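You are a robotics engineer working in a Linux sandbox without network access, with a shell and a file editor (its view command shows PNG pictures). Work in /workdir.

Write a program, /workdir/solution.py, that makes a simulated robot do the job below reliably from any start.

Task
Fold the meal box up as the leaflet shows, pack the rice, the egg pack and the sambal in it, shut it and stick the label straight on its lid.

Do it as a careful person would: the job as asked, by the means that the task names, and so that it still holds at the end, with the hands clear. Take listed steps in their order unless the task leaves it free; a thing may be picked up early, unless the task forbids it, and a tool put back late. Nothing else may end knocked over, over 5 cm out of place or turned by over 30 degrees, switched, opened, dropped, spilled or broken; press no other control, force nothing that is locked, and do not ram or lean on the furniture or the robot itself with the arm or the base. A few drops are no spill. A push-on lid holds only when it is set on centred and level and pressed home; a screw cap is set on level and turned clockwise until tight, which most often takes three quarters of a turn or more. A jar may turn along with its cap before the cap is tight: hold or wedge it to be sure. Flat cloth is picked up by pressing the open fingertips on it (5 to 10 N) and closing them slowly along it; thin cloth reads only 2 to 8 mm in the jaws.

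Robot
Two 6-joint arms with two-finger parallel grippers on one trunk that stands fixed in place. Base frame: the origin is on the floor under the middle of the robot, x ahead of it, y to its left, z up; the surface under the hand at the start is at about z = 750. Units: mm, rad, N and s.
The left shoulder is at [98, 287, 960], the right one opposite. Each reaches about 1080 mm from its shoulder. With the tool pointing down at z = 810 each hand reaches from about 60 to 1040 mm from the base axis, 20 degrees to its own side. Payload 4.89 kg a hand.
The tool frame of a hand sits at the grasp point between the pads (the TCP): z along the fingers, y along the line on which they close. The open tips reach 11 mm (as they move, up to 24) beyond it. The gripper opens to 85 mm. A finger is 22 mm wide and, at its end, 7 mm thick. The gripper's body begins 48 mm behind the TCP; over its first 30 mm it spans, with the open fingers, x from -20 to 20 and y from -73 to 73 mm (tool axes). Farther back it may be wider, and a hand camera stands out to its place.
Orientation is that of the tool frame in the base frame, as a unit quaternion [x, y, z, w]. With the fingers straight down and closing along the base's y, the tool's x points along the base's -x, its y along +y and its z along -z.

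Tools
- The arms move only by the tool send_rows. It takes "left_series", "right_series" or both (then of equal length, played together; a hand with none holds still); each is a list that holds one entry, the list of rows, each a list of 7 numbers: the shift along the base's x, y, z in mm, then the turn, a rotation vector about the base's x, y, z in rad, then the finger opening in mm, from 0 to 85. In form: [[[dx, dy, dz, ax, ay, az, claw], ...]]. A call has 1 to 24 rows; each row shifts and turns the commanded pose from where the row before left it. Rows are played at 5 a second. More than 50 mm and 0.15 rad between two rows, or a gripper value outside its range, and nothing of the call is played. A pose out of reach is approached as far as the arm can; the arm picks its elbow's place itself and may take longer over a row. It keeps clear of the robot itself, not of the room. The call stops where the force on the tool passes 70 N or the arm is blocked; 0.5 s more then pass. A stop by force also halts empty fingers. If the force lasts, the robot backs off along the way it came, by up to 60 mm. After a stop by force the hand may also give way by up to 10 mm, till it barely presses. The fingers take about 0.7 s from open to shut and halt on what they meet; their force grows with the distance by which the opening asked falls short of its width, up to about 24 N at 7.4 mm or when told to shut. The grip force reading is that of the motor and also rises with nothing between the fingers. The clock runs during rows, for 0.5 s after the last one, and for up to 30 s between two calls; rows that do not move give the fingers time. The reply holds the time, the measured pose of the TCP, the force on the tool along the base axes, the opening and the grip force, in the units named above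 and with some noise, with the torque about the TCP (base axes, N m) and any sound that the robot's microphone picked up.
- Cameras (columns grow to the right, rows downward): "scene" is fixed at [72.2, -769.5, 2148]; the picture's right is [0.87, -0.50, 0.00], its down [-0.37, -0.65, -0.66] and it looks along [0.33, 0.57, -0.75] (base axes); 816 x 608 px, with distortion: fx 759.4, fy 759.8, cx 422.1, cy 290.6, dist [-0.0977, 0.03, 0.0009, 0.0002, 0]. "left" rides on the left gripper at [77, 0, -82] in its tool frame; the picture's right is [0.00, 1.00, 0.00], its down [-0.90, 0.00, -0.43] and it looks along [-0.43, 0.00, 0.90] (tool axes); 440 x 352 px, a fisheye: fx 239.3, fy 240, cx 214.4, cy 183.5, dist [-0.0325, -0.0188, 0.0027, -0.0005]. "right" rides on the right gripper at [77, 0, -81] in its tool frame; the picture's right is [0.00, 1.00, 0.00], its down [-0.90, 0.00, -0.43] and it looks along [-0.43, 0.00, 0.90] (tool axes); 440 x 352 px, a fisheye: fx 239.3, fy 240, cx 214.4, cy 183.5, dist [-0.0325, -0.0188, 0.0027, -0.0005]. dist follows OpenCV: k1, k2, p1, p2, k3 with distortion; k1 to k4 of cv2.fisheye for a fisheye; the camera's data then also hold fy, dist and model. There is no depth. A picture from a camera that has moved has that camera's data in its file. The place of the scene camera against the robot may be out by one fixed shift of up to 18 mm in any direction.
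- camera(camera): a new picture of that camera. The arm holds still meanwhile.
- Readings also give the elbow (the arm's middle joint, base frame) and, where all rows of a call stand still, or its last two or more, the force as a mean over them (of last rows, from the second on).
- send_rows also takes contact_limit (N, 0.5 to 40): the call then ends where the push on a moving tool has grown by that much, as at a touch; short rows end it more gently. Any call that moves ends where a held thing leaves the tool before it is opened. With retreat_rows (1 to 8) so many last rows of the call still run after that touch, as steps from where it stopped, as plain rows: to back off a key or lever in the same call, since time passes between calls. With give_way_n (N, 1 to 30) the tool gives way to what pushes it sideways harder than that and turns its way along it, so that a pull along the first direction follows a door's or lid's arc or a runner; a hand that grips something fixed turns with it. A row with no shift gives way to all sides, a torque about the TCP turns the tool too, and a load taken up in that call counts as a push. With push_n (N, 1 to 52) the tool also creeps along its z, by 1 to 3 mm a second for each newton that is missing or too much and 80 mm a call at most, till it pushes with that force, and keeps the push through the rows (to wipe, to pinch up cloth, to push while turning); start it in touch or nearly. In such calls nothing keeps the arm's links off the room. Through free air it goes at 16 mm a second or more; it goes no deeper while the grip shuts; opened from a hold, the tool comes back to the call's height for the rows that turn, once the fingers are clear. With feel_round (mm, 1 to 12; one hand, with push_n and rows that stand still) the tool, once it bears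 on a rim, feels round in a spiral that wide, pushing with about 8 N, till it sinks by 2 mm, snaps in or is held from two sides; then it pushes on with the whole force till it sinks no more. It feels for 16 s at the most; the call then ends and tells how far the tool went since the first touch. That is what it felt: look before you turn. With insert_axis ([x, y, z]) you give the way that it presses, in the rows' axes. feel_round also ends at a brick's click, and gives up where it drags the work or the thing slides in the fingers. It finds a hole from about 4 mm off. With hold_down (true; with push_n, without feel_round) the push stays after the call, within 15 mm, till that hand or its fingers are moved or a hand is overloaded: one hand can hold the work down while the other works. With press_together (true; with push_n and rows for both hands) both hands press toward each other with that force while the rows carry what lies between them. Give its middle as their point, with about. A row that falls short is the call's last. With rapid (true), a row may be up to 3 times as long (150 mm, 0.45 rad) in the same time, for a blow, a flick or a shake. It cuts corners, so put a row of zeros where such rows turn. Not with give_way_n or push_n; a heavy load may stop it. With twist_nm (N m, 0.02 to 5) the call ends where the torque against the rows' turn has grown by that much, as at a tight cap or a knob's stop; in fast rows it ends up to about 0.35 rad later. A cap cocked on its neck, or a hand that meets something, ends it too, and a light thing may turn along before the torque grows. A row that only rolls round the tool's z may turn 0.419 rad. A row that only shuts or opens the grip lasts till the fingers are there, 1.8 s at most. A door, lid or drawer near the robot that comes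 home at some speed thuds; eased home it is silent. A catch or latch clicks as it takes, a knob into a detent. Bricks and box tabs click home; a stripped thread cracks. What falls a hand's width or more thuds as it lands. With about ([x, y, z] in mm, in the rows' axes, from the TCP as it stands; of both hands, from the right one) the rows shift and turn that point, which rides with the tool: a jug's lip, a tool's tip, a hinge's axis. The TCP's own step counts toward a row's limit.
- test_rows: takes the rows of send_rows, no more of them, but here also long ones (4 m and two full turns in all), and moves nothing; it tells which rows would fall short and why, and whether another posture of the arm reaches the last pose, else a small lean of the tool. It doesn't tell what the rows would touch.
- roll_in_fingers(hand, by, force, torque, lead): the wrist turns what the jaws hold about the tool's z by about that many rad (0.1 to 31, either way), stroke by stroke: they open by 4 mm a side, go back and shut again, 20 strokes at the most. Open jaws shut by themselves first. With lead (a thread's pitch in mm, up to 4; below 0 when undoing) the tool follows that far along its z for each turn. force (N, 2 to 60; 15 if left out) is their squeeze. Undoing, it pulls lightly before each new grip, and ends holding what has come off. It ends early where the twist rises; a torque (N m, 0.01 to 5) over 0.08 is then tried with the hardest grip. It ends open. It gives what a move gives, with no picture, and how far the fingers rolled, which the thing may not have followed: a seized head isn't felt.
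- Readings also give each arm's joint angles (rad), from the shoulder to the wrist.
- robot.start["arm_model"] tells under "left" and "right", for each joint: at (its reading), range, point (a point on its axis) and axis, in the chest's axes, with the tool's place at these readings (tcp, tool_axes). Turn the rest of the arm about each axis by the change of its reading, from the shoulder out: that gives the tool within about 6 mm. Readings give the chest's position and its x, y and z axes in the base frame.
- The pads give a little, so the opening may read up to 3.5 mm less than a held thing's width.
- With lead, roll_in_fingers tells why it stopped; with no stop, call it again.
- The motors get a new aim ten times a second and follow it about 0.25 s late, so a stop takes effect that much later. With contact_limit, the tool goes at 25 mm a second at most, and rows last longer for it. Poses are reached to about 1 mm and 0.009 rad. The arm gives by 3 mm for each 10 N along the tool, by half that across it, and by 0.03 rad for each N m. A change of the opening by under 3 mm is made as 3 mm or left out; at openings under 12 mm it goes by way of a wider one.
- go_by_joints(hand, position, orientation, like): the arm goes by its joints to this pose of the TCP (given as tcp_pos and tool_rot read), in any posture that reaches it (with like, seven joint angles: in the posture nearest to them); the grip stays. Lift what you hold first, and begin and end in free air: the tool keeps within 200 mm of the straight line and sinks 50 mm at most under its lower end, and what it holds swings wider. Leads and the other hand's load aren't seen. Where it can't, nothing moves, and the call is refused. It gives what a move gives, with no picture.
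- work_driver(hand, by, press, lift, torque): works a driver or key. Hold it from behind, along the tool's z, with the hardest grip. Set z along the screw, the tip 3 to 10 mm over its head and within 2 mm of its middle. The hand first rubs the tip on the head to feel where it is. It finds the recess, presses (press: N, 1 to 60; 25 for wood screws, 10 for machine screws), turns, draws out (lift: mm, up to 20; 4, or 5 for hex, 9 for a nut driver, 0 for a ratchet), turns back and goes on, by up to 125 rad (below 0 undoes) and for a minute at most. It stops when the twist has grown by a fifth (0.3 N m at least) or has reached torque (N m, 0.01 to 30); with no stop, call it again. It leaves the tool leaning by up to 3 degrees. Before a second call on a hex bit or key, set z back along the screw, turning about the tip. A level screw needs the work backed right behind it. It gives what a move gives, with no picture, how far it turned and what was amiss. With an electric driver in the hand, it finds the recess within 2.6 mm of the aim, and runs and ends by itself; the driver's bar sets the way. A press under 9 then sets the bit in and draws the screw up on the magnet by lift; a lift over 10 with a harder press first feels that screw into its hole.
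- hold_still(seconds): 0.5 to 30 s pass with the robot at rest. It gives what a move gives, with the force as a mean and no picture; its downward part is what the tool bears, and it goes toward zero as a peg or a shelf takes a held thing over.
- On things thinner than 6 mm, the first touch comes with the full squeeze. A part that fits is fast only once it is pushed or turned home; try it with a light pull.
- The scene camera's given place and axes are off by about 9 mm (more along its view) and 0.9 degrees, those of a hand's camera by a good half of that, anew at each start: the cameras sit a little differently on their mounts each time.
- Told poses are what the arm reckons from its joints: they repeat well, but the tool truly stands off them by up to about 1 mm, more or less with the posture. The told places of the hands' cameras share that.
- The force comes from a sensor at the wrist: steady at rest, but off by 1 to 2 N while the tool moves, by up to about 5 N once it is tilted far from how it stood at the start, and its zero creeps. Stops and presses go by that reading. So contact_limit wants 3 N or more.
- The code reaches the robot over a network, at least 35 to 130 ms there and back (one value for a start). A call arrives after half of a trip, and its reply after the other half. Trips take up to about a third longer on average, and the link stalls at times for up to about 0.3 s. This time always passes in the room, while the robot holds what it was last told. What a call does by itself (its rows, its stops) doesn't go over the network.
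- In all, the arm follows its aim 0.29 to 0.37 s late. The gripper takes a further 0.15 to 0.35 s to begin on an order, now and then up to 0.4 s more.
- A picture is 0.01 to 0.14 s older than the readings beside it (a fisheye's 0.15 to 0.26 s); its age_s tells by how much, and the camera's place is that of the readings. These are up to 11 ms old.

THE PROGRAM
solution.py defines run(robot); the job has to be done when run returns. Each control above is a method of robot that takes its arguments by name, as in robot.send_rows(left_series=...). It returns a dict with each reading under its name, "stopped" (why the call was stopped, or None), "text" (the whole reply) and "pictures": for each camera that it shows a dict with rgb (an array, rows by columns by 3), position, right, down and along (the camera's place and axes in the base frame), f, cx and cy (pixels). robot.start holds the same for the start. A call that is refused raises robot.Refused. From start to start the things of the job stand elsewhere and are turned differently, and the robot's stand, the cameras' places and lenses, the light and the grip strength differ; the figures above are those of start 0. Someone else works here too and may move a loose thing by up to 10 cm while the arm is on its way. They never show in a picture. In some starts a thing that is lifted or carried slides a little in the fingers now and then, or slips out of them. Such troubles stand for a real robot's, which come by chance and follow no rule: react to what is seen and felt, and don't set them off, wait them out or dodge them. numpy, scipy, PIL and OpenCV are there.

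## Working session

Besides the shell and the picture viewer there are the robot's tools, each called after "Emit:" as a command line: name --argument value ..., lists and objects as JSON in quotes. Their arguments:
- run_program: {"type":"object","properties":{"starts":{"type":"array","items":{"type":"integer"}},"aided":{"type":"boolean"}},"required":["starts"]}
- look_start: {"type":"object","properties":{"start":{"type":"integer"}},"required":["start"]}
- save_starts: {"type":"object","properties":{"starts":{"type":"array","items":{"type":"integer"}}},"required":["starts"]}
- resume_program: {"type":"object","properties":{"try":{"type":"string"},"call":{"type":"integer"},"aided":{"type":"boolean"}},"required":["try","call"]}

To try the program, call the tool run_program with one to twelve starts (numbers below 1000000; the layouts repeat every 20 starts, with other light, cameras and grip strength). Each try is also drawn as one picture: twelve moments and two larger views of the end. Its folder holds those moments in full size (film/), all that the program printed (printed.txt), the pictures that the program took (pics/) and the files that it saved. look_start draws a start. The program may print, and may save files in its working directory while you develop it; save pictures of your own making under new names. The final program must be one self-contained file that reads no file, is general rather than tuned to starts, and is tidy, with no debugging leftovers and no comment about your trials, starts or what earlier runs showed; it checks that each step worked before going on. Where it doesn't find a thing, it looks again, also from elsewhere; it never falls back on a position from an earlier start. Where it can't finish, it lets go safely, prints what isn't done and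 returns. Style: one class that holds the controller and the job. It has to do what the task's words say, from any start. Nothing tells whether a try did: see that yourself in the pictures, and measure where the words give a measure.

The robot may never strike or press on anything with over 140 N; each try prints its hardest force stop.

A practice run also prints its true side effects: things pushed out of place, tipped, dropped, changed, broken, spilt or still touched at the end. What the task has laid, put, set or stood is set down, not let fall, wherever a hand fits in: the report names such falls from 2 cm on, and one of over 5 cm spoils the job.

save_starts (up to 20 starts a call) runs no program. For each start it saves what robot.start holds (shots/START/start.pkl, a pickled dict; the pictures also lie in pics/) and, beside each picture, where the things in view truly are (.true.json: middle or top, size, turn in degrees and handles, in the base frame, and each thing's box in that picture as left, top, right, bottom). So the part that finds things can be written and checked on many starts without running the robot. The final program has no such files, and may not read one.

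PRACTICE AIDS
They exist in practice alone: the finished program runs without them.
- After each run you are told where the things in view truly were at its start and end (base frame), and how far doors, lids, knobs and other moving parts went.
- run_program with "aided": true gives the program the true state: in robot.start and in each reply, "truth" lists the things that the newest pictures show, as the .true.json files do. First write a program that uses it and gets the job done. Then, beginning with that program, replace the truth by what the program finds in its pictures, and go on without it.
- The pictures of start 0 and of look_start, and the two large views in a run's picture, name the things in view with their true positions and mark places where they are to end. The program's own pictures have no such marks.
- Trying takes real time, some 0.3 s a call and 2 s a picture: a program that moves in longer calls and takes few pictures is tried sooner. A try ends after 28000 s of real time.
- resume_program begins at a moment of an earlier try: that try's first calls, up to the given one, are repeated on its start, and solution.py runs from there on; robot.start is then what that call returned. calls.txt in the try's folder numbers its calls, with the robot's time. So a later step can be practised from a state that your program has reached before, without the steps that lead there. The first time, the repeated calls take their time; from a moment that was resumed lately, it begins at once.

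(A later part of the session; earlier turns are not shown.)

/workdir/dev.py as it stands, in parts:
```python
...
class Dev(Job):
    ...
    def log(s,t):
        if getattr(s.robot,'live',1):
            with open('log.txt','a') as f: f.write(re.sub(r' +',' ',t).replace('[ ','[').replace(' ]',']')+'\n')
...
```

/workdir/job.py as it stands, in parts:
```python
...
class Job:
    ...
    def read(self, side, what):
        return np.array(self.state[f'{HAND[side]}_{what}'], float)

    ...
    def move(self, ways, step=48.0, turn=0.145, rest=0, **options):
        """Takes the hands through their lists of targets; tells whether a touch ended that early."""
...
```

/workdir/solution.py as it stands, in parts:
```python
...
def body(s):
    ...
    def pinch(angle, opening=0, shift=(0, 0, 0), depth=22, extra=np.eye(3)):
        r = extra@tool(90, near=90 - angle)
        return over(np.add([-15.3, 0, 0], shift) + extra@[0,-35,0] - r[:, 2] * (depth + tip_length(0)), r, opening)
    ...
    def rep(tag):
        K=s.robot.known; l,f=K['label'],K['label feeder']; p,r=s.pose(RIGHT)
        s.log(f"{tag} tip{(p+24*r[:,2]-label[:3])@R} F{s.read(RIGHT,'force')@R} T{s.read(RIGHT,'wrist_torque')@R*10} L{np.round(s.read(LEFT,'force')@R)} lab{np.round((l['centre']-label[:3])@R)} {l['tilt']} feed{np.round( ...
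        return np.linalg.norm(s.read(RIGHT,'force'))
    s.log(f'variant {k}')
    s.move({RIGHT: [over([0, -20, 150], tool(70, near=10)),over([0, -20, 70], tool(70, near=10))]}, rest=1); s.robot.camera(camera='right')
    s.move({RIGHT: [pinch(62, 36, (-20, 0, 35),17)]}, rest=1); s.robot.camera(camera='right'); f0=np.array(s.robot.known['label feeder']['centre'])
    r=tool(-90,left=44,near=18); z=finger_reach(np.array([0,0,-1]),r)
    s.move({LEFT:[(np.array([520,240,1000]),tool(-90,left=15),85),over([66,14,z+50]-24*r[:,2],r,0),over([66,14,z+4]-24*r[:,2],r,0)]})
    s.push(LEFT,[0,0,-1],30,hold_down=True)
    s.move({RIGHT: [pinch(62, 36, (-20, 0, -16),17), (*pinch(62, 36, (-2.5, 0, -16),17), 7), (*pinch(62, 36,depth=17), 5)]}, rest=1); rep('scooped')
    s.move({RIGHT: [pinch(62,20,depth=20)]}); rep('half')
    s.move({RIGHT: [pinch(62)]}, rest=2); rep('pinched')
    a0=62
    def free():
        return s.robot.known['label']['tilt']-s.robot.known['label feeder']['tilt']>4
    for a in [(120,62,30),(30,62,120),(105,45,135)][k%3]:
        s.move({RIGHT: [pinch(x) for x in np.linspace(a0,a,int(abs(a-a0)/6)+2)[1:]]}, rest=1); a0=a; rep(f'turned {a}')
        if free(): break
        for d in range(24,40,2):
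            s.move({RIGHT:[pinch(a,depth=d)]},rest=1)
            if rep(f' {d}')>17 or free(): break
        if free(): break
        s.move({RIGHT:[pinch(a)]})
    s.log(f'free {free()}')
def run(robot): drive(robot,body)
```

Emit:
run_program --starts '[31,26,20]' --aided true

```text
start 31: the program ran to its end; ended at 44 s after 26 calls; force stops 0; side effects: meal label feed is still touched; meal label is still touched; picture: runs/060_start31/film.png
truly, at the start (base frame, mm): meal box middle [505.0, -77.0, 751.0], turned -127.0 degrees; rice middle [556.0, 254.0, 768.0], turned 48.0 degrees; meal box inside top [508.0, -80.0, 753.0], turned -127.0 degrees; egg pack middle [492.0, 311.0, 768.0], turned 48.0 degrees; sambal middle [432.0, 364.0, 767.0], turned 48.0 degrees; label middle [624.0, -431.0, 825.0], turned -84.0 degrees; meal box back wall middle [583.0, -135.0, 751.0], turned to -0.0 degrees (shut 90.0, open 0.0); meal board middle [489.0, 314.0, 765.0], turned 48.0 degrees; meal box right back ear middle [509.0, -232.0, 751.0], turned to 0.0 degrees (shut 90.0, open 0.0); meal box right outer wall middle [424.0, -186.0, 751.0], turned to -0.0 degrees (shut 90.0, open 0.0); meal box lid middle [659.0, -192.0, 751.0], turned to -0.0 degrees (shut 90.0, open 0.0); meal box right lid wing middle [591.0, -284.0, 751.0], turned to 0.0 degrees (shut 90.0, open 0.0); meal box right wall top middle [400.0, -218.0, 751.0], turned to 0.0 degrees (shut 90.0, open 0.0); meal box left inner wall middle [633.0, 94.0, 751.0], turned to 0.0 degrees (shut 90.0, open 0.0); meal box left back ear middle [655.0, -36.0, 751.0], turned to 0.0 degrees (shut 90.0, open 0.0); meal box front wall middle [427.0, -20.0, 751.0], turned to 0.0 degrees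 (shut 90.0, open 0.0)
truly, at the end (base frame, mm): meal box middle [505.0, -77.0, 751.0], turned -127.0 degrees; rice middle [556.0, 254.0, 768.0], turned 48.0 degrees; meal box inside top [508.0, -80.0, 753.0], turned -127.0 degrees; egg pack middle [492.0, 311.0, 768.0], turned 48.0 degrees; sambal middle [432.0, 364.0, 767.0], turned 48.0 degrees; label middle [624.0, -431.0, 833.0], turned -84.0 degrees; label feeder middle [661.0, -427.0, 787.0], turned -84.0 degrees; meal box right lid wing middle [591.0, -284.0, 751.0], turned to 0.0 degrees (shut 90.0, open 0.0); meal box tuck flap middle [733.0, -247.0, 751.0], turned to -0.0 degrees (shut 90.0, open 0.0); meal box lid middle [659.0, -192.0, 751.0], turned to -0.0 degrees (shut 90.0, open 0.0); meal box right back ear middle [509.0, -232.0, 751.0], turned to 0.0 degrees (shut 90.0, open 0.0); meal box back wall middle [583.0, -135.0, 751.0], turned to -0.0 degrees (shut 90.0, open 0.0); meal box right inner wall middle [377.0, -249.0, 751.0], turned to 0.0 degrees (shut 90.0, open 0.0); meal box left lid wing middle [727.0, -100.0, 751.0], turned to 0.0 degrees (shut 90.0, open 0.0); folded yellow t-shirt middle [595.0, -776.0, 760.0], turned -91.0 degrees; meal box right wall top middle [400.0, -218.0, 751.0], turned to 0.0 degrees (shut 90.0, open 0.0)
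truly, parts that move: meal box back wall turns from 90 (shut) to 0 (open) degrees: -0 at the start, -0 to -0 on the way, -0 at the end; meal box right back ear turns from 90 (shut) to 0 (open) degrees: 0 at the start, 0 to 0 on the way, 0 at the end; meal box right outer wall turns from 90 (shut) to 0 (open) degrees: -0 at the start, -0 to -0 on the way, -0 at the end; meal box lid turns from 90 (shut) to 0 (open) degrees: -0 at the start, -0 to -0 on the way, -0 at the end; meal box right lid wing turns from 90 (shut) to 0 (open) degrees: 0 at the start, 0 to 0 on the way, 0 at the end; meal box right wall top turns from 90 (shut) to 0 (open) degrees: 0 at the start, 0 to 0 on the way, 0 at the end; meal box left inner wall turns from 90 (shut) to 0 (open) degrees: 0 at the start, 0 to 0 on the way, 0 at the end; meal box left back ear turns from 90 (shut) to 0 (open) degrees: 0 at the start, 0 to 0 on the way, 0 at the end
last: end real 58

start 26: the program ran to its end; ended at 24 s after 13 calls; force stops 0; side effects: meal label feed is still touched; meal label is still touched; picture: runs/060_start26/film.png
truly, at the start (base frame, mm): meal box middle [422.0, 36.0, 751.0], turned -87.0 degrees; rice middle [573.0, 299.0, 768.0], turned -12.0 degrees; meal box inside top [426.0, 36.0, 753.0], turned -87.0 degrees; egg pack middle [590.0, 382.0, 768.0], turned -12.0 degrees; sambal middle [607.0, 460.0, 767.0], turned -12.0 degrees; label middle [501.0, -329.0, 825.0], turned -92.0 degrees; meal box right back ear middle [525.0, -80.0, 751.0], turned to 0.0 degrees (shut 90.0, open 0.0); meal box right lid wing middle [621.0, -67.0, 751.0], turned to 0.0 degrees (shut 90.0, open 0.0); meal box right outer wall middle [430.0, -99.0, 751.0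], turned to -0.0 degrees (shut 90.0, open 0.0); meal box right wall top middle [432.0, -139.0, 751.0], turned to 0.0 degrees (shut 90.0, open 0.0); meal box back wall middle [519.0, 42.0, 751.0], turned to -0.0 degrees (shut 90.0, open 0.0); meal box lid middle [614.0, 47.0, 751.0], turned to -0.0 degrees (shut 90.0, open 0.0); meal box right inner wall middle [435.0, -178.0, 751.0], turned to 0.0 degrees (shut 90.0, open 0.0); meal board middle [591.0, 387.0, 765.0], turned -12.0 degrees; label feeder middle [538.0, -331.0, 787.0], turned -92.0 degrees; meal box tuck flap middle [706.0, 53.0, 751.0], turned to -0.0 degrees (shut 90.0, open 0.0)
truly, at the end (base frame, mm): meal box middle [422.0, 36.0, 751.0], turned -87.0 degrees; rice middle [573.0, 299.0, 768.0], turned -12.0 degrees; meal box inside top [426.0, 36.0, 753.0], turned -87.0 degrees; egg pack middle [590.0, 382.0, 768.0], turned -12.0 degrees; sambal middle [607.0, 460.0, 767.0], turned -12.0 degrees; label middle [502.0, -329.0, 843.0], turned -92.0 degrees; label feeder middle [538.0, -331.0, 787.0], turned -92.0 degrees; meal box right inner wall middle [435.0, -178.0, 751.0], turned to 0.0 degrees (shut 90.0, open 0.0); meal box right wall top middle [432.0, -139.0, 751.0], turned to 0.0 degrees (shut 90.0, open 0.0); meal box right back ear middle [525.0, -80.0, 751.0], turned to 0.0 degrees (shut 90.0, open 0.0); meal box right lid wing middle [621.0, -67.0, 751.0], turned to 0.0 degrees (shut 90.0, open 0.0); meal box right outer wall middle [430.0, -99.0, 751.0], turned to -0.0 degrees (shut 90.0, open 0.0); meal box right front ear middle [334.0, -92.0, 751.0], turned to -0.0 degrees (shut 90.0, open 0.0); folded yellow t-shirt middle [542.0, -680.0, 781.0], turned -89.0 degrees; folded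 yellow t-shirt middle [545.0, -676.0, 760.0], turned -91.0 degrees; meal box back wall middle [519.0, 42.0, 751.0], turned to -0.0 degrees (shut 90.0, open 0.0)
truly, parts that move: meal box right back ear turns from 90 (shut) to 0 (open) degrees: 0 at the start, 0 to 0 on the way, 0 at the end; meal box right lid wing turns from 90 (shut) to 0 (open) degrees: 0 at the start, 0 to 0 on the way, 0 at the end; meal box right outer wall turns from 90 (shut) to 0 (open) degrees: -0 at the start, -0 to -0 on the way, -0 at the end; meal box right wall top turns from 90 (shut) to 0 (open) degrees: 0 at the start, 0 to 0 on the way, 0 at the end; meal box back wall turns from 90 (shut) to 0 (open) degrees: -0 at the start, -0 to -0 on the way, -0 at the end; meal box lid turns from 90 (shut) to 0 (open) degrees: -0 at the start, -0 to -0 on the way, -0 at the end; meal box right inner wall turns from 90 (shut) to 0 (open) degrees: 0 at the start, 0 to 0 on the way, 0 at the end; meal box tuck flap turns from 90 (shut) to 0 (open) degrees: -0 at the start, -0 to -0 on the way, -0 at the end
last: end real 28

start 20: the program ran to its end; ended at 47 s after 32 calls; force stops 0; side effects: meal label feed is still touched; meal label is still touched; picture: runs/060_start20/film.png
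truly, at the start (base frame, mm): meal box middle [505.0, 119.0, 751.0], turned -92.0 degrees; rice middle [712.0, 333.0, 768.0], turned 15.0 degrees; meal box inside top [509.0, 119.0, 753.0], turned -92.0 degrees; egg pack middle [690.0, 415.0, 768.0], turned 15.0 degrees; sambal middle [670.0, 493.0, 767.0], turned 15.0 degrees; label middle [673.0, -202.0, 825.0], turned -94.0 degrees; meal box right back ear middle [596.0, -6.0, 751.0], turned to 0.0 degrees (shut 90.0, open 0.0); meal box right outer wall middle [500.0, -16.0, 751.0], turned to -0.0 degrees (shut 90.0, open 0.0); meal box right wall top middle [499.0, -56.0, 751.0], turned to 0.0 degrees (shut 90.0, open 0.0); meal box left inner wall middle [512.0, 333.0, 751.0], turned to 0.0 degrees (shut 90.0, open 0.0); meal box right inner wall middle [498.0, -95.0, 751.0], turned to 0.0 degrees (shut 90.0, open 0.0); meal board middle [689.0, 420.0, 765.0], turned 15.0 degrees; meal box left wall top middle [511.0, 294.0, 751.0], turned to 0.0 degrees (shut 90.0, open 0.0); meal box right lid wing middle [693.0, -2.0, 751.0], turned to 0.0 degrees (shut 90.0, open 0.0); meal box back wall middle [602.0, 116.0, 751.0], turned to -0.0 degrees (shut 90.0, open 0.0); meal box right front ear middle [405.0, 0.0, 751.0], turned to -0.0 degrees (shut 90.0, open 0.0)
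truly, at the end (base frame, mm): meal box middle [505.0, 119.0, 751.0], turned -92.0 degrees; rice middle [712.0, 333.0, 768.0], turned 15.0 degrees; meal box inside top [509.0, 119.0, 753.0], turned -92.0 degrees; egg pack middle [690.0, 415.0, 768.0], turned 15.0 degrees; sambal middle [670.0, 493.0, 767.0], turned 15.0 degrees; label middle [675.0, -202.0, 838.0], turned -94.0 degrees; label feeder middle [710.0, -205.0, 787.0], turned -94.0 degrees; meal box right lid wing middle [693.0, -2.0, 751.0], turned to 0.0 degrees (shut 90.0, open 0.0); meal box right back ear middle [596.0, -6.0, 751.0], turned to 0.0 degrees (shut 90.0, open 0.0); meal box right inner wall middle [498.0, -95.0, 751.0], turned to 0.0 degrees (shut 90.0, open 0.0); meal box right wall top middle [499.0, -56.0, 751.0], turned to 0.0 degrees (shut 90.0, open 0.0); meal box right outer wall middle [500.0, -16.0, 751.0], turned to -0.0 degrees (shut 90.0, open 0.0); meal box tuck flap middle [789.0, 109.0, 751.0], turned to -0.0 degrees (shut 90.0, open 0.0); meal box lid middle [697.0, 112.0, 751.0], turned to -0.0 degrees (shut 90.0, open 0.0); meal box back wall middle [602.0, 116.0, 751.0], turned to -0.0 degrees (shut 90.0, open 0.0); meal box leaflet middle [977.0, 120.0, 883.0], turned -95.0 degrees
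truly, parts that move: meal box right back ear turns from 90 (shut) to 0 (open) degrees: 0 at the start, 0 to 0 on the way, 0 at the end; meal box right outer wall turns from 90 (shut) to 0 (open) degrees: -0 at the start, -0 to -0 on the way, -0 at the end; meal box right wall top turns from 90 (shut) to 0 (open) degrees: 0 at the start, 0 to 0 on the way, 0 at the end; meal box left inner wall turns from 90 (shut) to 0 (open) degrees: 0 at the start, 0 to 0 on the way, 0 at the end; meal box right inner wall turns from 90 (shut) to 0 (open) degrees: 0 at the start, 0 to 0 on the way, 0 at the end; meal box left wall top turns from 90 (shut) to 0 (open) degrees: 0 at the start, 0 to 0 on the way, 0 at the end; meal box right lid wing turns from 90 (shut) to 0 (open) degrees: 0 at the start, 0 to 0 on the way, 0 at the end; meal box back wall turns from 90 (shut) to 0 (open) degrees: -0 at the start, -0 to -0 on the way, -0 at the end
last: end real 70
```

```bash
cd /workdir; for d in runs/060_*; do echo $d; cat $d/log.txt; done
```

```text
runs/060_start20
variant 1
scooped tip[-24.3 -34.3 15.5] F[-1.2 0.8 -0.4] T[0.6 0.5 0.5] L[-3. 1. 30.] lab[1. 0. 6.] 0 feed[0. -1. 0.] 0
half tip[-26.2 -34.5 18.9] F[-3.5 0.3 1.9] T[0.5 0.3 0.7] L[-3. 1. 30.] lab[2. 0. 10.] 0 feed[0. -1. 0.] 0
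pinched tip[-26. -34.6 20.9] F[-0.2 -1.1 2.3] T[1.3 -1.1 0.5] L[-3. 1. 30.] lab[2. 0. 13.] 0 feed[0. -1. 0.] 0
turned 30 tip[-35.1 -34.5 11.8] F[-1.1 1.5 2.] T[0.2 -0.7 -0.3] L[-3. 2. 30.] lab[2. 0. 7.] 0 feed[0. -1. 0.] 0
 24 tip[-35.2 -34.4 11.7] F[5.4 2. -0.8] T[0.2 -0.6 -0.3] L[-3. 2. 30.] lab[2. 0. 7.] 0 feed[0. -1. 0.] 0
 26 tip[-35.3 -34.3 11.8] F[8.9 1.4 -0.6] T[-0.2 -0.4 -0.4] L[-4. 2. 30.] lab[2. 0. 7.] 0 feed[0. -1. 0.] 0
 28 tip[-35.6 -34.4 11.5] F[14.8 4.1 -0.6] T[0.1 -0.9 -0.1] L[-4. 2. 31.] lab[2. 0. 7.] 0 feed[0. -1. 0.] 0
 30 tip[-35.5 -34.2 11.9] F[17.7 4.9 -1.7] T[-0.2 -0.6 -1.2] L[-4. 2. 31.] lab[2. 0. 7.] 0 feed[0. -1. 0.] 0
turned 62 tip[-26.8 -34.1 21.4] F[-1.3 3.1 4.7] T[-1.7 -1.5 -0.3] L[-2. 1. 30.] lab[2. 0. 13.] 0 feed[0. -1. 0.] 0
 24 tip[-27. -34.1 21.4] F[1.6 3.9 0.9] T[-0.8 -1.3 0.1] L[-3. 2. 30.] lab[2. 0. 13.] 0 feed[0. -1. 0.] 0
 26 tip[-26.7 -34.1 21.5] F[3.3 4.1 -3.2] T[-1.1 -1.2 -0.5] L[-3. 1. 30.] lab[2. 0. 13.] 0 feed[0. -1. 0.] 0
 28 tip[-27.1 -34. 21.4] F[7.2 3.4 -7.8] T[-1.8 -0.9 -0.8] L[-3. 2. 30.] lab[2. 0. 13.] 0 feed[0. -1. 0.] 0
 30 tip[-27.1 -33.8 21.2] F[9.7 5.7 -10.8] T[-1.6 -1.8 -0.8] L[-4. 2. 31.] lab[2. 0. 13.] 0 feed[0. -1. 0.] 0
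 32 tip[-27.4 -33.7 21.1] F[13.5 6. -15.2] T[-0.7 -2.5 -0.5] L[-4. 2. 32.] lab[2. 0. 13.] 0 feed[0. -1. 0.] 0
turned 120 tip[-3.4 -33.8 22.1] F[2.1 1.9 6.] T[3. -3.1 -0.9] L[-3. 0. 30.] lab[2. 0. 13.] 0 feed[0. -1. 0.] 0
 24 tip[-3.3 -33.7 22.] F[0.4 2.5 2.4] T[2.8 -2.5 -1.] L[-3. 1. 30.] lab[2. 0. 13.] 0 feed[0. -1. 0.] 0
 26 tip[-3.2 -33.6 22.1] F[-1.9 2.2 -1.6] T[1.6 -2.7 -0.7] L[-3. 1. 30.] lab[2. 0. 13.] 0 feed[0. -1. 0.] 0
 28 tip[-3.1 -33.7 22.1] F[-3.9 3.2 -5.3] T[1.8 -2.6 -0.4] L[-3. 1. 30.] lab[2. 0. 13.] 0 feed[0. -1. 0.] 0
 30 tip[-3.1 -33.3 22.7] F[-4.3 5.1 -6.8] T[-0.7 -3. 1.1] L[-3. 2. 30.] lab[2. 0. 14.] 0 feed[0. -1. 0.] 0
 32 tip[-2.9 -33.2 22.7] F[-6.5 4.9 -11.2] T[0.1 -2.8 0.8] L[-3. 1. 30.] lab[2. 0. 14.] 0 feed[0. -1. 0.] 0
 34 tip[-2.8 -33. 23.1] F[-6.9 4.3 -12.8] T[1.4 -2.1 0.1] L[-3. 1. 30.] lab[2. 0. 14.] 0 feed[1. -1. 1.] 0
 36 tip[-1.2 -32.7 24.5] F[-8.1 5.4 -13.5] T[0.1 -2.2 0.6] L[-1. 1. 30.] lab[3. 0. 15.] 1 feed[1. -1. 1.] 1
 38 tip[-0.9 -32.9 25.8] F[-7.7 6.4 -14.7] T[1. -2.8 0.2] L[1. 0. 30.] lab[4. 0. 16.] 2 feed[2. -1. 2.] 2
free False
end #32 t=47 |l [220. -212.9 83.] F[-4 2 30] w0 |r [148.1 -254.5 98.] F[6 5 10] w0 | box[-15. 99. -2. 0.]
runs/060_start26
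variant 2
scooped tip[-24.1 -35.1 16.] F[1.1 -0.7 1.1] T[0.5 2.1 0.7] L[-3. 2. 31.] lab[1. 0. 7.] 0 feed[0. 0. 0.] 0
half tip[-25.3 -35.4 18.3] F[1.4 -0.6 0.8] T[0.3 2.1 0.6] L[-3. 2. 30.] lab[1. 0. 10.] 0 feed[0. 0. 0.] 0
pinched tip[-26. -35.2 19.6] F[3.5 -0.1 1.] T[0.4 3. -1.2] L[-3. 2. 31.] lab[1. 0. 13.] 0 feed[0. 0. 0.] 0
turned 105 tip[-10. -35.1 22.] F[-0.7 -1.9 -0.5] T[-0. -1.7 -0.8] L[-3. 2. 30.] lab[1. 0. 15.] 0 feed[0. 0. 0.] 0
 24 tip[-9.8 -35. 22.] F[-2.9 0.4 -7.7] T[-0.2 -1.6 -0.7] L[-3. 2. 30.] lab[1. 0. 15.] 0 feed[0. 0. 0.] 0
 26 tip[-9.8 -35. 22.] F[-3.7 1. -10.7] T[-0.8 -2.2 -0.6] L[-3. 2. 31.] lab[1. 0. 15.] 0 feed[0. 0. 0.] 0
 28 tip[-9. -35.1 24.9] F[-5.9 -1.5 1.8] T[0.6 -1. -1.6] L[-2. 2. 30.] lab[1. 0. 17.] 6 feed[0. 0. 0.] 0
free True
end #13 t=24 |l [47.3 -336.7 82.4] F[-2 2 30] w0 |r [-29.3 -383.8 99.9] F[-6 -1 2] w0 | box[-98. 16. 3. 0.]
runs/060_start31
variant 0
scooped tip[-24.4 -35. 15.1] F[-3.1 0.3 1.5] T[1.2 1.3 0.8] L[-1. 3. 30.] lab[0. 0. 5.] 0 feed[0. 0. 0.] 0
half tip[-24.3 -35.2 17.3] F[0.3 -0.6 0.9] T[0.7 0.5 0.5] L[-1. 3. 30.] lab[0. 0. 10.] 0 feed[0. 0. 0.] 0
pinched tip[-24.3 -35.2 18.7] F[4. 0.1 0.7] T[0.5 -0.4 0.6] L[-2. 4. 30.] lab[0. 0. 13.] 0 feed[0. 0. 0.] 0
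turned 120 tip[-4.3 -34.6 18.7] F[-0.1 2. -1.4] T[-0.2 -0.5 0.5] L[-1. 3. 30.] lab[0. 1. 13.] 0 feed[0. 0. 0.] 0
 24 tip[-4.1 -34.6 18.6] F[-3.2 2. -4.3] T[-0.4 -0.2 2.] L[-1. 3. 30.] lab[0. 1. 13.] 0 feed[0. 0. 0.] 0
 26 tip[-4.1 -34.7 18.6] F[-5.2 3. -8.5] T[-0.6 -0.4 2.1] L[-1. 3. 30.] lab[0. 1. 13.] 0 feed[0. 0. 0.] 0
 28 tip[-3.9 -34.8 18.9] F[-7.5 1.8 -12.8] T[-2.1 -0.1 2.5] L[-1. 3. 30.] lab[1. 1. 14.] 0 feed[0. 0. 1.] 0
 30 tip[-3.5 -34.8 19.8] F[-7.2 1. -13.3] T[-2. -0.3 -0.1] L[0. 3. 31.] lab[1. 1. 15.] 0 feed[0. 0. 1.] 0
 32 tip[-2.6 -35. 21.3] F[-7.6 2.8 -15.] T[-2.2 -0.6 2.4] L[2. 2. 31.] lab[2. 1. 16.] 1 feed[1. -0. 2.] 1
turned 62 tip[-24.8 -35.5 19.5] F[3.5 -2.5 0.8] T[0.3 -0.2 0.6] L[-1. 4. 30.] lab[0. 0. 13.] 0 feed[0. 0. 0.] 0
 24 tip[-25.1 -35.4 19.4] F[7.5 -1.8 -3.7] T[-0.1 -0.9 0.2] L[-1. 4. 30.] lab[0. 0. 13.] 0 feed[0. 0. 0.] 0
 26 tip[-25.1 -35.4 19.4] F[9.8 -2.3 -9.] T[-1.4 -0.2 -0.3] L[-2. 4. 30.] lab[0. 0. 13.] 0 feed[0. 0. 0.] 0
 28 tip[-25. -35.5 19.5] F[12.7 -4.2 -12.] T[-2.3 -1.1 0.8] L[-3. 6. 31.] lab[0. 1. 13.] 0 feed[0. 0. 0.] 0
turned 30 tip[-33.5 -35.3 11.2] F[5.4 -5.1 0.] T[0.5 0.9 5.] L[-1. 4. 30.] lab[0. 0. 8.] 0 feed[0. 0. 0.] 0
 24 tip[-33.5 -35.3 11.2] F[9. -4.2 -2.1] T[0.3 1.2 4.6] L[-2. 4. 30.] lab[0. 0. 8.] 0 feed[0. 0. 0.] 0
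 26 tip[-33.6 -35.4 11.2] F[15.8 -3.7 -5.3] T[-0. 0.8 4.2] L[-2. 4. 30.] lab[0. 0. 8.] 0 feed[0. 0. 0.] 0
free False
end #26 t=44 |l [168.5 -430.8 83.] F[-2 4 30] w0 |r [74.2 -489.7 86.2] F[6 -5 0] w0 | box[-15. -97. -37. 0.]
```

```bash
cd /workdir; python - <<'E'
s=open('solution.py').read()
a=s.index("    for a in [(120"); b=s.index("    s.log(f'free")
s=s[:a]+"""    def go():
        s.move({RIGHT:[pinch(62,depth=26)]},rest=1); rep('taut')
        if k<2:
            for ax,angs in (('x',(-2,-4,-7,-10,0,4,8,0)),('z',(3,6,0,-3,-6,0))):
                for w in angs:
                    s.move({RIGHT:[pinch(62,depth=26,extra=rot(ax,w))]},rest=1); rep(f' {ax}{w}')
                    if free(): return
        for d in range(28,52,2):
            s.move({RIGHT:[pinch(62,depth=d)]},rest=1)
            if rep(f' {d}')>48 or free(): return
    go()
"""+s[b:]
open('solution.py','w').write(s)
E
echo 0 > v/count
```

```text
(no output)
```

Emit:
run_program --starts '[31,20,29]' --aided true

```text
start 31: the program ran to its end; ended at 0 s after 0 calls; force stops 0; side effects: none; picture: runs/061_start31/film.png
truly, at the start (base frame, mm): meal box middle [505.0, -77.0, 751.0], turned -127.0 degrees; rice middle [556.0, 254.0, 768.0], turned 48.0 degrees; meal box inside top [508.0, -80.0, 753.0], turned -127.0 degrees; egg pack middle [492.0, 311.0, 768.0], turned 48.0 degrees; sambal middle [432.0, 364.0, 767.0], turned 48.0 degrees; label middle [624.0, -431.0, 825.0], turned -84.0 degrees; meal box back wall middle [583.0, -135.0, 751.0], turned to -0.0 degrees (shut 90.0, open 0.0); meal board middle [489.0, 314.0, 765.0], turned 48.0 degrees; meal box right back ear middle [509.0, -232.0, 751.0], turned to 0.0 degrees (shut 90.0, open 0.0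); meal box right outer wall middle [424.0, -186.0, 751.0], turned to -0.0 degrees (shut 90.0, open 0.0); meal box lid middle [659.0, -192.0, 751.0], turned to -0.0 degrees (shut 90.0, open 0.0); meal box right lid wing middle [591.0, -284.0, 751.0], turned to 0.0 degrees (shut 90.0, open 0.0); meal box right wall top middle [400.0, -218.0, 751.0], turned to 0.0 degrees (shut 90.0, open 0.0); meal box left inner wall middle [633.0, 94.0, 751.0], turned to 0.0 degrees (shut 90.0, open 0.0); meal box left back ear middle [655.0, -36.0, 751.0], turned to 0.0 degrees (shut 90.0, open 0.0); meal box front wall middle [427.0, -20.0, 751.0], turned to 0.0 degrees (shut 90.0, open 0.0)
truly, at the end (base frame, mm): meal box middle [505.0, -77.0, 751.0], turned -127.0 degrees; rice middle [556.0, 254.0, 768.0], turned 48.0 degrees; meal box inside top [508.0, -80.0, 753.0], turned -127.0 degrees; egg pack middle [492.0, 311.0, 768.0], turned 48.0 degrees; sambal middle [432.0, 364.0, 767.0], turned 48.0 degrees; label middle [624.0, -431.0, 825.0], turned -84.0 degrees; meal box back wall middle [583.0, -135.0, 751.0], turned to -0.0 degrees (shut 90.0, open 0.0); meal board middle [489.0, 314.0, 765.0], turned 48.0 degrees; meal box right back ear middle [509.0, -232.0, 751.0], turned to 0.0 degrees (shut 90.0, open 0.0); meal box right outer wall middle [424.0, -186.0, 751.0], turned to -0.0 degrees (shut 90.0, open 0.0); meal box lid middle [659.0, -192.0, 751.0], turned to -0.0 degrees (shut 90.0, open 0.0); meal box right lid wing middle [591.0, -284.0, 751.0], turned to 0.0 degrees (shut 90.0, open 0.0); meal box right wall top middle [400.0, -218.0, 751.0], turned to 0.0 degrees (shut 90.0, open 0.0); meal box left inner wall middle [633.0, 94.0, 751.0], turned to 0.0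 degrees (shut 90.0, open 0.0); meal box left back ear middle [655.0, -36.0, 751.0], turned to 0.0 degrees (shut 90.0, open 0.0); meal box front wall middle [427.0, -20.0, 751.0], turned to 0.0 degrees (shut 90.0, open 0.0)
truly, parts that move: meal box back wall turns from 90 (shut) to 0 (open) degrees: -0 at the start, -0 to -0 on the way, -0 at the end; meal box right back ear turns from 90 (shut) to 0 (open) degrees: 0 at the start, 0 to 0 on the way, 0 at the end; meal box right outer wall turns from 90 (shut) to 0 (open) degrees: -0 at the start, -0 to -0 on the way, -0 at the end; meal box lid turns from 90 (shut) to 0 (open) degrees: -0 at the start, -0 to -0 on the way, -0 at the end; meal box right lid wing turns from 90 (shut) to 0 (open) degrees: 0 at the start, 0 to 0 on the way, 0 at the end; meal box right wall top turns from 90 (shut) to 0 (open) degrees: 0 at the start, 0 to 0 on the way, 0 at the end; meal box left inner wall turns from 90 (shut) to 0 (open) degrees: 0 at the start, 0 to 0 on the way, 0 at the end; meal box left back ear turns from 90 (shut) to 0 (open) degrees: 0 at the start, 0 to 0 on the way, 0 at the end
EXC at start 
         ~~~~^^^
  File "solution.py", line 5, in body
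    k=int(open('/workdir/v/count').read()); open('/workdir/v/count','w').write(str(k+1))
ValueError: invalid literal for int() with base 10: ''

last: end real 0

start 20: the program ran to its end; ended at 21 s after 11 calls; force stops 0; side effects: meal label feed is still touched; meal label is still touched; picture: runs/061_start20/film.png
truly, at the start (base frame, mm): meal box middle [505.0, 119.0, 751.0], turned -92.0 degrees; rice middle [712.0, 333.0, 768.0], turned 15.0 degrees; meal box inside top [509.0, 119.0, 753.0], turned -92.0 degrees; egg pack middle [690.0, 415.0, 768.0], turned 15.0 degrees; sambal middle [670.0, 493.0, 767.0], turned 15.0 degrees; label middle [673.0, -202.0, 825.0], turned -94.0 degrees; meal box right back ear middle [596.0, -6.0, 751.0], turned to 0.0 degrees (shut 90.0, open 0.0); meal box right outer wall middle [500.0, -16.0, 751.0], turned to -0.0 degrees (shut 90.0, open 0.0); meal box right wall top middle [499.0, -56.0, 751.0], turned to 0.0 degrees (shut 90.0, open 0.0); meal box left inner wall middle [512.0, 333.0, 751.0], turned to 0.0 degrees (shut 90.0, open 0.0); meal box right inner wall middle [498.0, -95.0, 751.0], turned to 0.0 degrees (shut 90.0, open 0.0); meal board middle [689.0, 420.0, 765.0], turned 15.0 degrees; meal box left wall top middle [511.0, 294.0, 751.0], turned to 0.0 degrees (shut 90.0, open 0.0); meal box right lid wing middle [693.0, -2.0, 751.0], turned to 0.0 degrees (shut 90.0, open 0.0); meal box back wall middle [602.0, 116.0, 751.0], turned to -0.0 degrees (shut 90.0, open 0.0); meal box right front ear middle [405.0, 0.0, 751.0], turned to -0.0 degrees (shut 90.0, open 0.0)
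truly, at the end (base frame, mm): meal box middle [505.0, 119.0, 751.0], turned -92.0 degrees; rice middle [712.0, 333.0, 768.0], turned 15.0 degrees; meal box inside top [509.0, 119.0, 753.0], turned -92.0 degrees; egg pack middle [690.0, 415.0, 768.0], turned 15.0 degrees; sambal middle [670.0, 493.0, 767.0], turned 15.0 degrees; label middle [675.0, -202.0, 840.0], turned -94.0 degrees; label feeder middle [710.0, -205.0, 787.0], turned -94.0 degrees; meal box right lid wing middle [693.0, -2.0, 751.0], turned to 0.0 degrees (shut 90.0, open 0.0); meal box right inner wall middle [498.0, -95.0, 751.0], turned to 0.0 degrees (shut 90.0, open 0.0); meal box right back ear middle [596.0, -6.0, 751.0], turned to 0.0 degrees (shut 90.0, open 0.0); meal box right wall top middle [499.0, -56.0, 751.0], turned to 0.0 degrees (shut 90.0, open 0.0); meal box right outer wall middle [500.0, -16.0, 751.0], turned to -0.0 degrees (shut 90.0, open 0.0); meal box tuck flap middle [789.0, 109.0, 751.0], turned to -0.0 degrees (shut 90.0, open 0.0); meal box lid middle [697.0, 112.0, 751.0], turned to -0.0 degrees (shut 90.0, open 0.0); meal box back wall middle [602.0, 116.0, 751.0], turned to -0.0 degrees (shut 90.0, open 0.0); meal box right front ear middle [405.0, 0.0, 751.0], turned to -0.0 degrees (shut 90.0, open 0.0)
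truly, parts that move: meal box right back ear turns from 90 (shut) to 0 (open) degrees: 0 at the start, 0 to 0 on the way, 0 at the end; meal box right outer wall turns from 90 (shut) to 0 (open) degrees: -0 at the start, -0 to -0 on the way, -0 at the end; meal box right wall top turns from 90 (shut) to 0 (open) degrees: 0 at the start, 0 to 0 on the way, 0 at the end; meal box left inner wall turns from 90 (shut) to 0 (open) degrees: 0 at the start, 0 to 0 on the way, 0 at the end; meal box right inner wall turns from 90 (shut) to 0 (open) degrees: 0 at the start, 0 to 0 on the way, 0 at the end; meal box left wall top turns from 90 (shut) to 0 (open) degrees: 0 at the start, 0 to 0 on the way, 0 at the end; meal box right lid wing turns from 90 (shut) to 0 (open) degrees: 0 at the start, 0 to 0 on the way, 0 at the end; meal box back wall turns from 90 (shut) to 0 (open) degrees: -0 at the start, -0 to -0 on the way, -0 at the end
last: end real 24

start 29: the program ran to its end; ended at 23 s after 12 calls; force stops 0; side effects: meal label feed is still touched; meal label is still touched; picture: runs/061_start29/film.png
truly, at the start (base frame, mm): meal box middle [561.0, -30.0, 751.0], turned -74.0 degrees; rice middle [478.0, 290.0, 768.0], turned -58.0 degrees; meal box inside top [565.0, -29.0, 753.0], turned -74.0 degrees; egg pack middle [550.0, 335.0, 768.0], turned -58.0 degrees; sambal middle [618.0, 377.0, 767.0], turned -58.0 degrees; label middle [641.0, -390.0, 825.0], turned -103.0 degrees; meal board middle [555.0, 337.0, 765.0], turned -58.0 degrees; meal box right outer wall middle [598.0, -160.0, 751.0], turned to -0.0 degrees (shut 90.0, open 0.0); meal box right back ear middle [686.0, -122.0, 751.0], turned to 0.0 degrees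 (shut 90.0, open 0.0); meal box right wall top middle [608.0, -198.0, 751.0], turned to 0.0 degrees (shut 90.0, open 0.0); meal box right inner wall middle [619.0, -236.0, 751.0], turned to 0.0 degrees (shut 90.0, open 0.0); meal box back wall middle [655.0, -4.0, 751.0], turned to -0.0 degrees (shut 90.0, open 0.0); meal box right front ear middle [502.0, -173.0, 751.0], turned to -0.0 degrees (shut 90.0, open 0.0); meal box right lid wing middle [777.0, -88.0, 751.0], turned to 0.0 degrees (shut 90.0, open 0.0); meal box left inner wall middle [503.0, 176.0, 751.0], turned to 0.0 degrees (shut 90.0, open 0.0); meal box front wall middle [468.0, -56.0, 751.0], turned to 0.0 degrees (shut 90.0, open 0.0)
truly, at the end (base frame, mm): meal box middle [561.0, -30.0, 751.0], turned -74.0 degrees; rice middle [478.0, 290.0, 768.0], turned -58.0 degrees; meal box inside top [565.0, -29.0, 753.0], turned -74.0 degrees; egg pack middle [550.0, 335.0, 768.0], turned -58.0 degrees; sambal middle [618.0, 377.0, 767.0], turned -58.0 degrees; label middle [643.0, -391.0, 842.0], turned -103.0 degrees; label feeder middle [677.0, -399.0, 787.0], turned -103.0 degrees; meal box right inner wall middle [619.0, -236.0, 751.0], turned to 0.0 degrees (shut 90.0, open 0.0); meal box right wall top middle [608.0, -198.0, 751.0], turned to 0.0 degrees (shut 90.0, open 0.0); meal box right outer wall middle [598.0, -160.0, 751.0], turned to -0.0 degrees (shut 90.0, open 0.0); meal box right back ear middle [686.0, -122.0, 751.0], turned to 0.0 degrees (shut 90.0, open 0.0); meal box right front ear middle [502.0, -173.0, 751.0], turned to -0.0 degrees (shut 90.0, open 0.0); meal box right lid wing middle [777.0, -88.0, 751.0], turned to 0.0 degrees (shut 90.0, open 0.0); folded yellow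 t-shirt middle [642.0, -780.0, 781.0], turned -89.0 degrees; folded yellow t-shirt middle [645.0, -776.0, 760.0], turned -91.0 degrees; meal box back wall middle [655.0, -4.0, 751.0], turned to -0.0 degrees (shut 90.0, open 0.0)
truly, parts that move: meal box right outer wall turns from 90 (shut) to 0 (open) degrees: -0 at the start, -0 to -0 on the way, -0 at the end; meal box right back ear turns from 90 (shut) to 0 (open) degrees: 0 at the start, 0 to 0 on the way, 0 at the end; meal box right wall top turns from 90 (shut) to 0 (open) degrees: 0 at the start, 0 to 0 on the way, 0 at the end; meal box right inner wall turns from 90 (shut) to 0 (open) degrees: 0 at the start, 0 to 0 on the way, 0 at the end; meal box back wall turns from 90 (shut) to 0 (open) degrees: -0 at the start, -0 to -0 on the way, -0 at the end; meal box right front ear turns from 90 (shut) to 0 (open) degrees: -0 at the start, -0 to -0 on the way, -0 at the end; meal box right lid wing turns from 90 (shut) to 0 (open) degrees: 0 at the start, 0 to 0 on the way, 0 at the end; meal box left inner wall turns from 90 (shut) to 0 (open) degrees: 0 at the start, 0 to 0 on the way, 0 at the end
last: end real 24
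```

```bash
cd /workdir; for d in runs/061_*; do echo $d; cat $d/log.txt; done
```

```text
runs/061_start20
variant 0
scooped tip[-24.3 -34.3 15.5] F[-1.2 0.8 -0.4] T[0.6 0.5 0.5] L[-3. 1. 30.] lab[1. 0. 6.] 0 feed[0. -1. 0.] 0
half tip[-26.2 -34.5 18.9] F[-3.5 0.3 1.9] T[0.5 0.3 0.7] L[-3. 1. 30.] lab[2. 0. 10.] 0 feed[0. -1. 0.] 0
pinched tip[-26. -34.5 20.8] F[-0.2 -0.3 2.2] T[0.4 -1.4 0.2] L[-3. 2. 30.] lab[2. 0. 13.] 0 feed[0. -1. 0.] 0
taut tip[-26.2 -34.5 20.8] F[5.7 1.3 -6.3] T[1.5 -1.8 1.2] L[-4. 2. 31.] lab[2. 0. 13.] 0 feed[0. -1. 0.] 0
 x-2 tip[-26.8 -33.7 24.7] F[4.1 1.5 -1.] T[0.7 -2. 0.2] L[-3. 1. 30.] lab[2. 0. 15.] 6 feed[0. -1. 0.] 0
free True
end #11 t=21 |l [219.9 -212.7 83.3] F[-3 1 30] w0 |r [123.9 -253.7 99.7] F[4 1 -1] w0 | box[-15. 99. -2. 0.]
runs/061_start29
variant 1
scooped tip[-23.3 -34.5 15.5] F[-1. 0.3 0.3] T[-0.7 0.4 -0.6] L[-3. 1. 31.] lab[1. 0. 7.] 0 feed[0. 0. 0.] 0
half tip[-24.8 -34.7 17.3] F[-0.2 -0.4 -0.1] T[0.2 -0.3 -0.2] L[-3. 1. 31.] lab[4. 1. 10.] 0 feed[0. 0. 0.] 0
pinched tip[-25.1 -34.3 18.9] F[2.1 -0.4 -0.5] T[-0.7 -0.6 -0.2] L[-3. 2. 31.] lab[4. 1. 13.] 0 feed[0. 0. 0.] 0
taut tip[-25.3 -34.2 19.] F[6.9 1.9 -8.2] T[-0.7 -0.9 -0.5] L[-4. 1. 32.] lab[4. 1. 13.] 0 feed[0. 0. 0.] 0
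 x-2 tip[-27. -34.2 24.1] F[-0.6 -0.6 -0.8] T[0.2 -0.5 -0.2] L[-1. 1. 30.] lab[2. -1. 16.] 6 feed[0. 0. 0.] 0
free True
end #12 t=22 |l [189.1 -410.6 82.8] F[-1 1 30] w0 |r [87. -437.3 99.1] F[-1 0 -1] w0 | box[41. -50. 16. 0.]
runs/061_start31
Traceback (most recent call last):
 File "/workdir/dev.py", line 96, in drive
 try: body(d)
 ~~~~^^^
 File "solution.py", line 5, in body
 k=int(open('/workdir/v/count').read()); open('/workdir/v/count','w').write(str(k+1))
ValueError: invalid literal for int() with base 10: ''

end #0 t=0 |l [52. 237.6 302.3] F[0 0 0] w85 |r [17.2 -183.1 310.1] F[0 0 0] w85 | box[-15. -97. -37. 0.]
```

```bash
cd /workdir; python - <<'E'
s=open('solution.py').read()
s=s.replace("    k=int(open('/workdir/v/count').read()); open('/workdir/v/count','w').write(str(k+1))\n","    k=os.getcwd()\n")
a=s.index("    def go()"); b=s.index("    s.log(f'free")
s=s[:a]+"""    for w in range(1,14):
        s.move({RIGHT:[pinch(62,depth=22+0.5*w,extra=rot('x',-0.7*w))]},rest=1); rep(f' {w}')
        if free(): break
"""+s[b:]
s=s.replace("; rep('scooped')","").replace("; rep('half')","")
open('solution.py','w').write(s)
E
```

```text
(no output)
```

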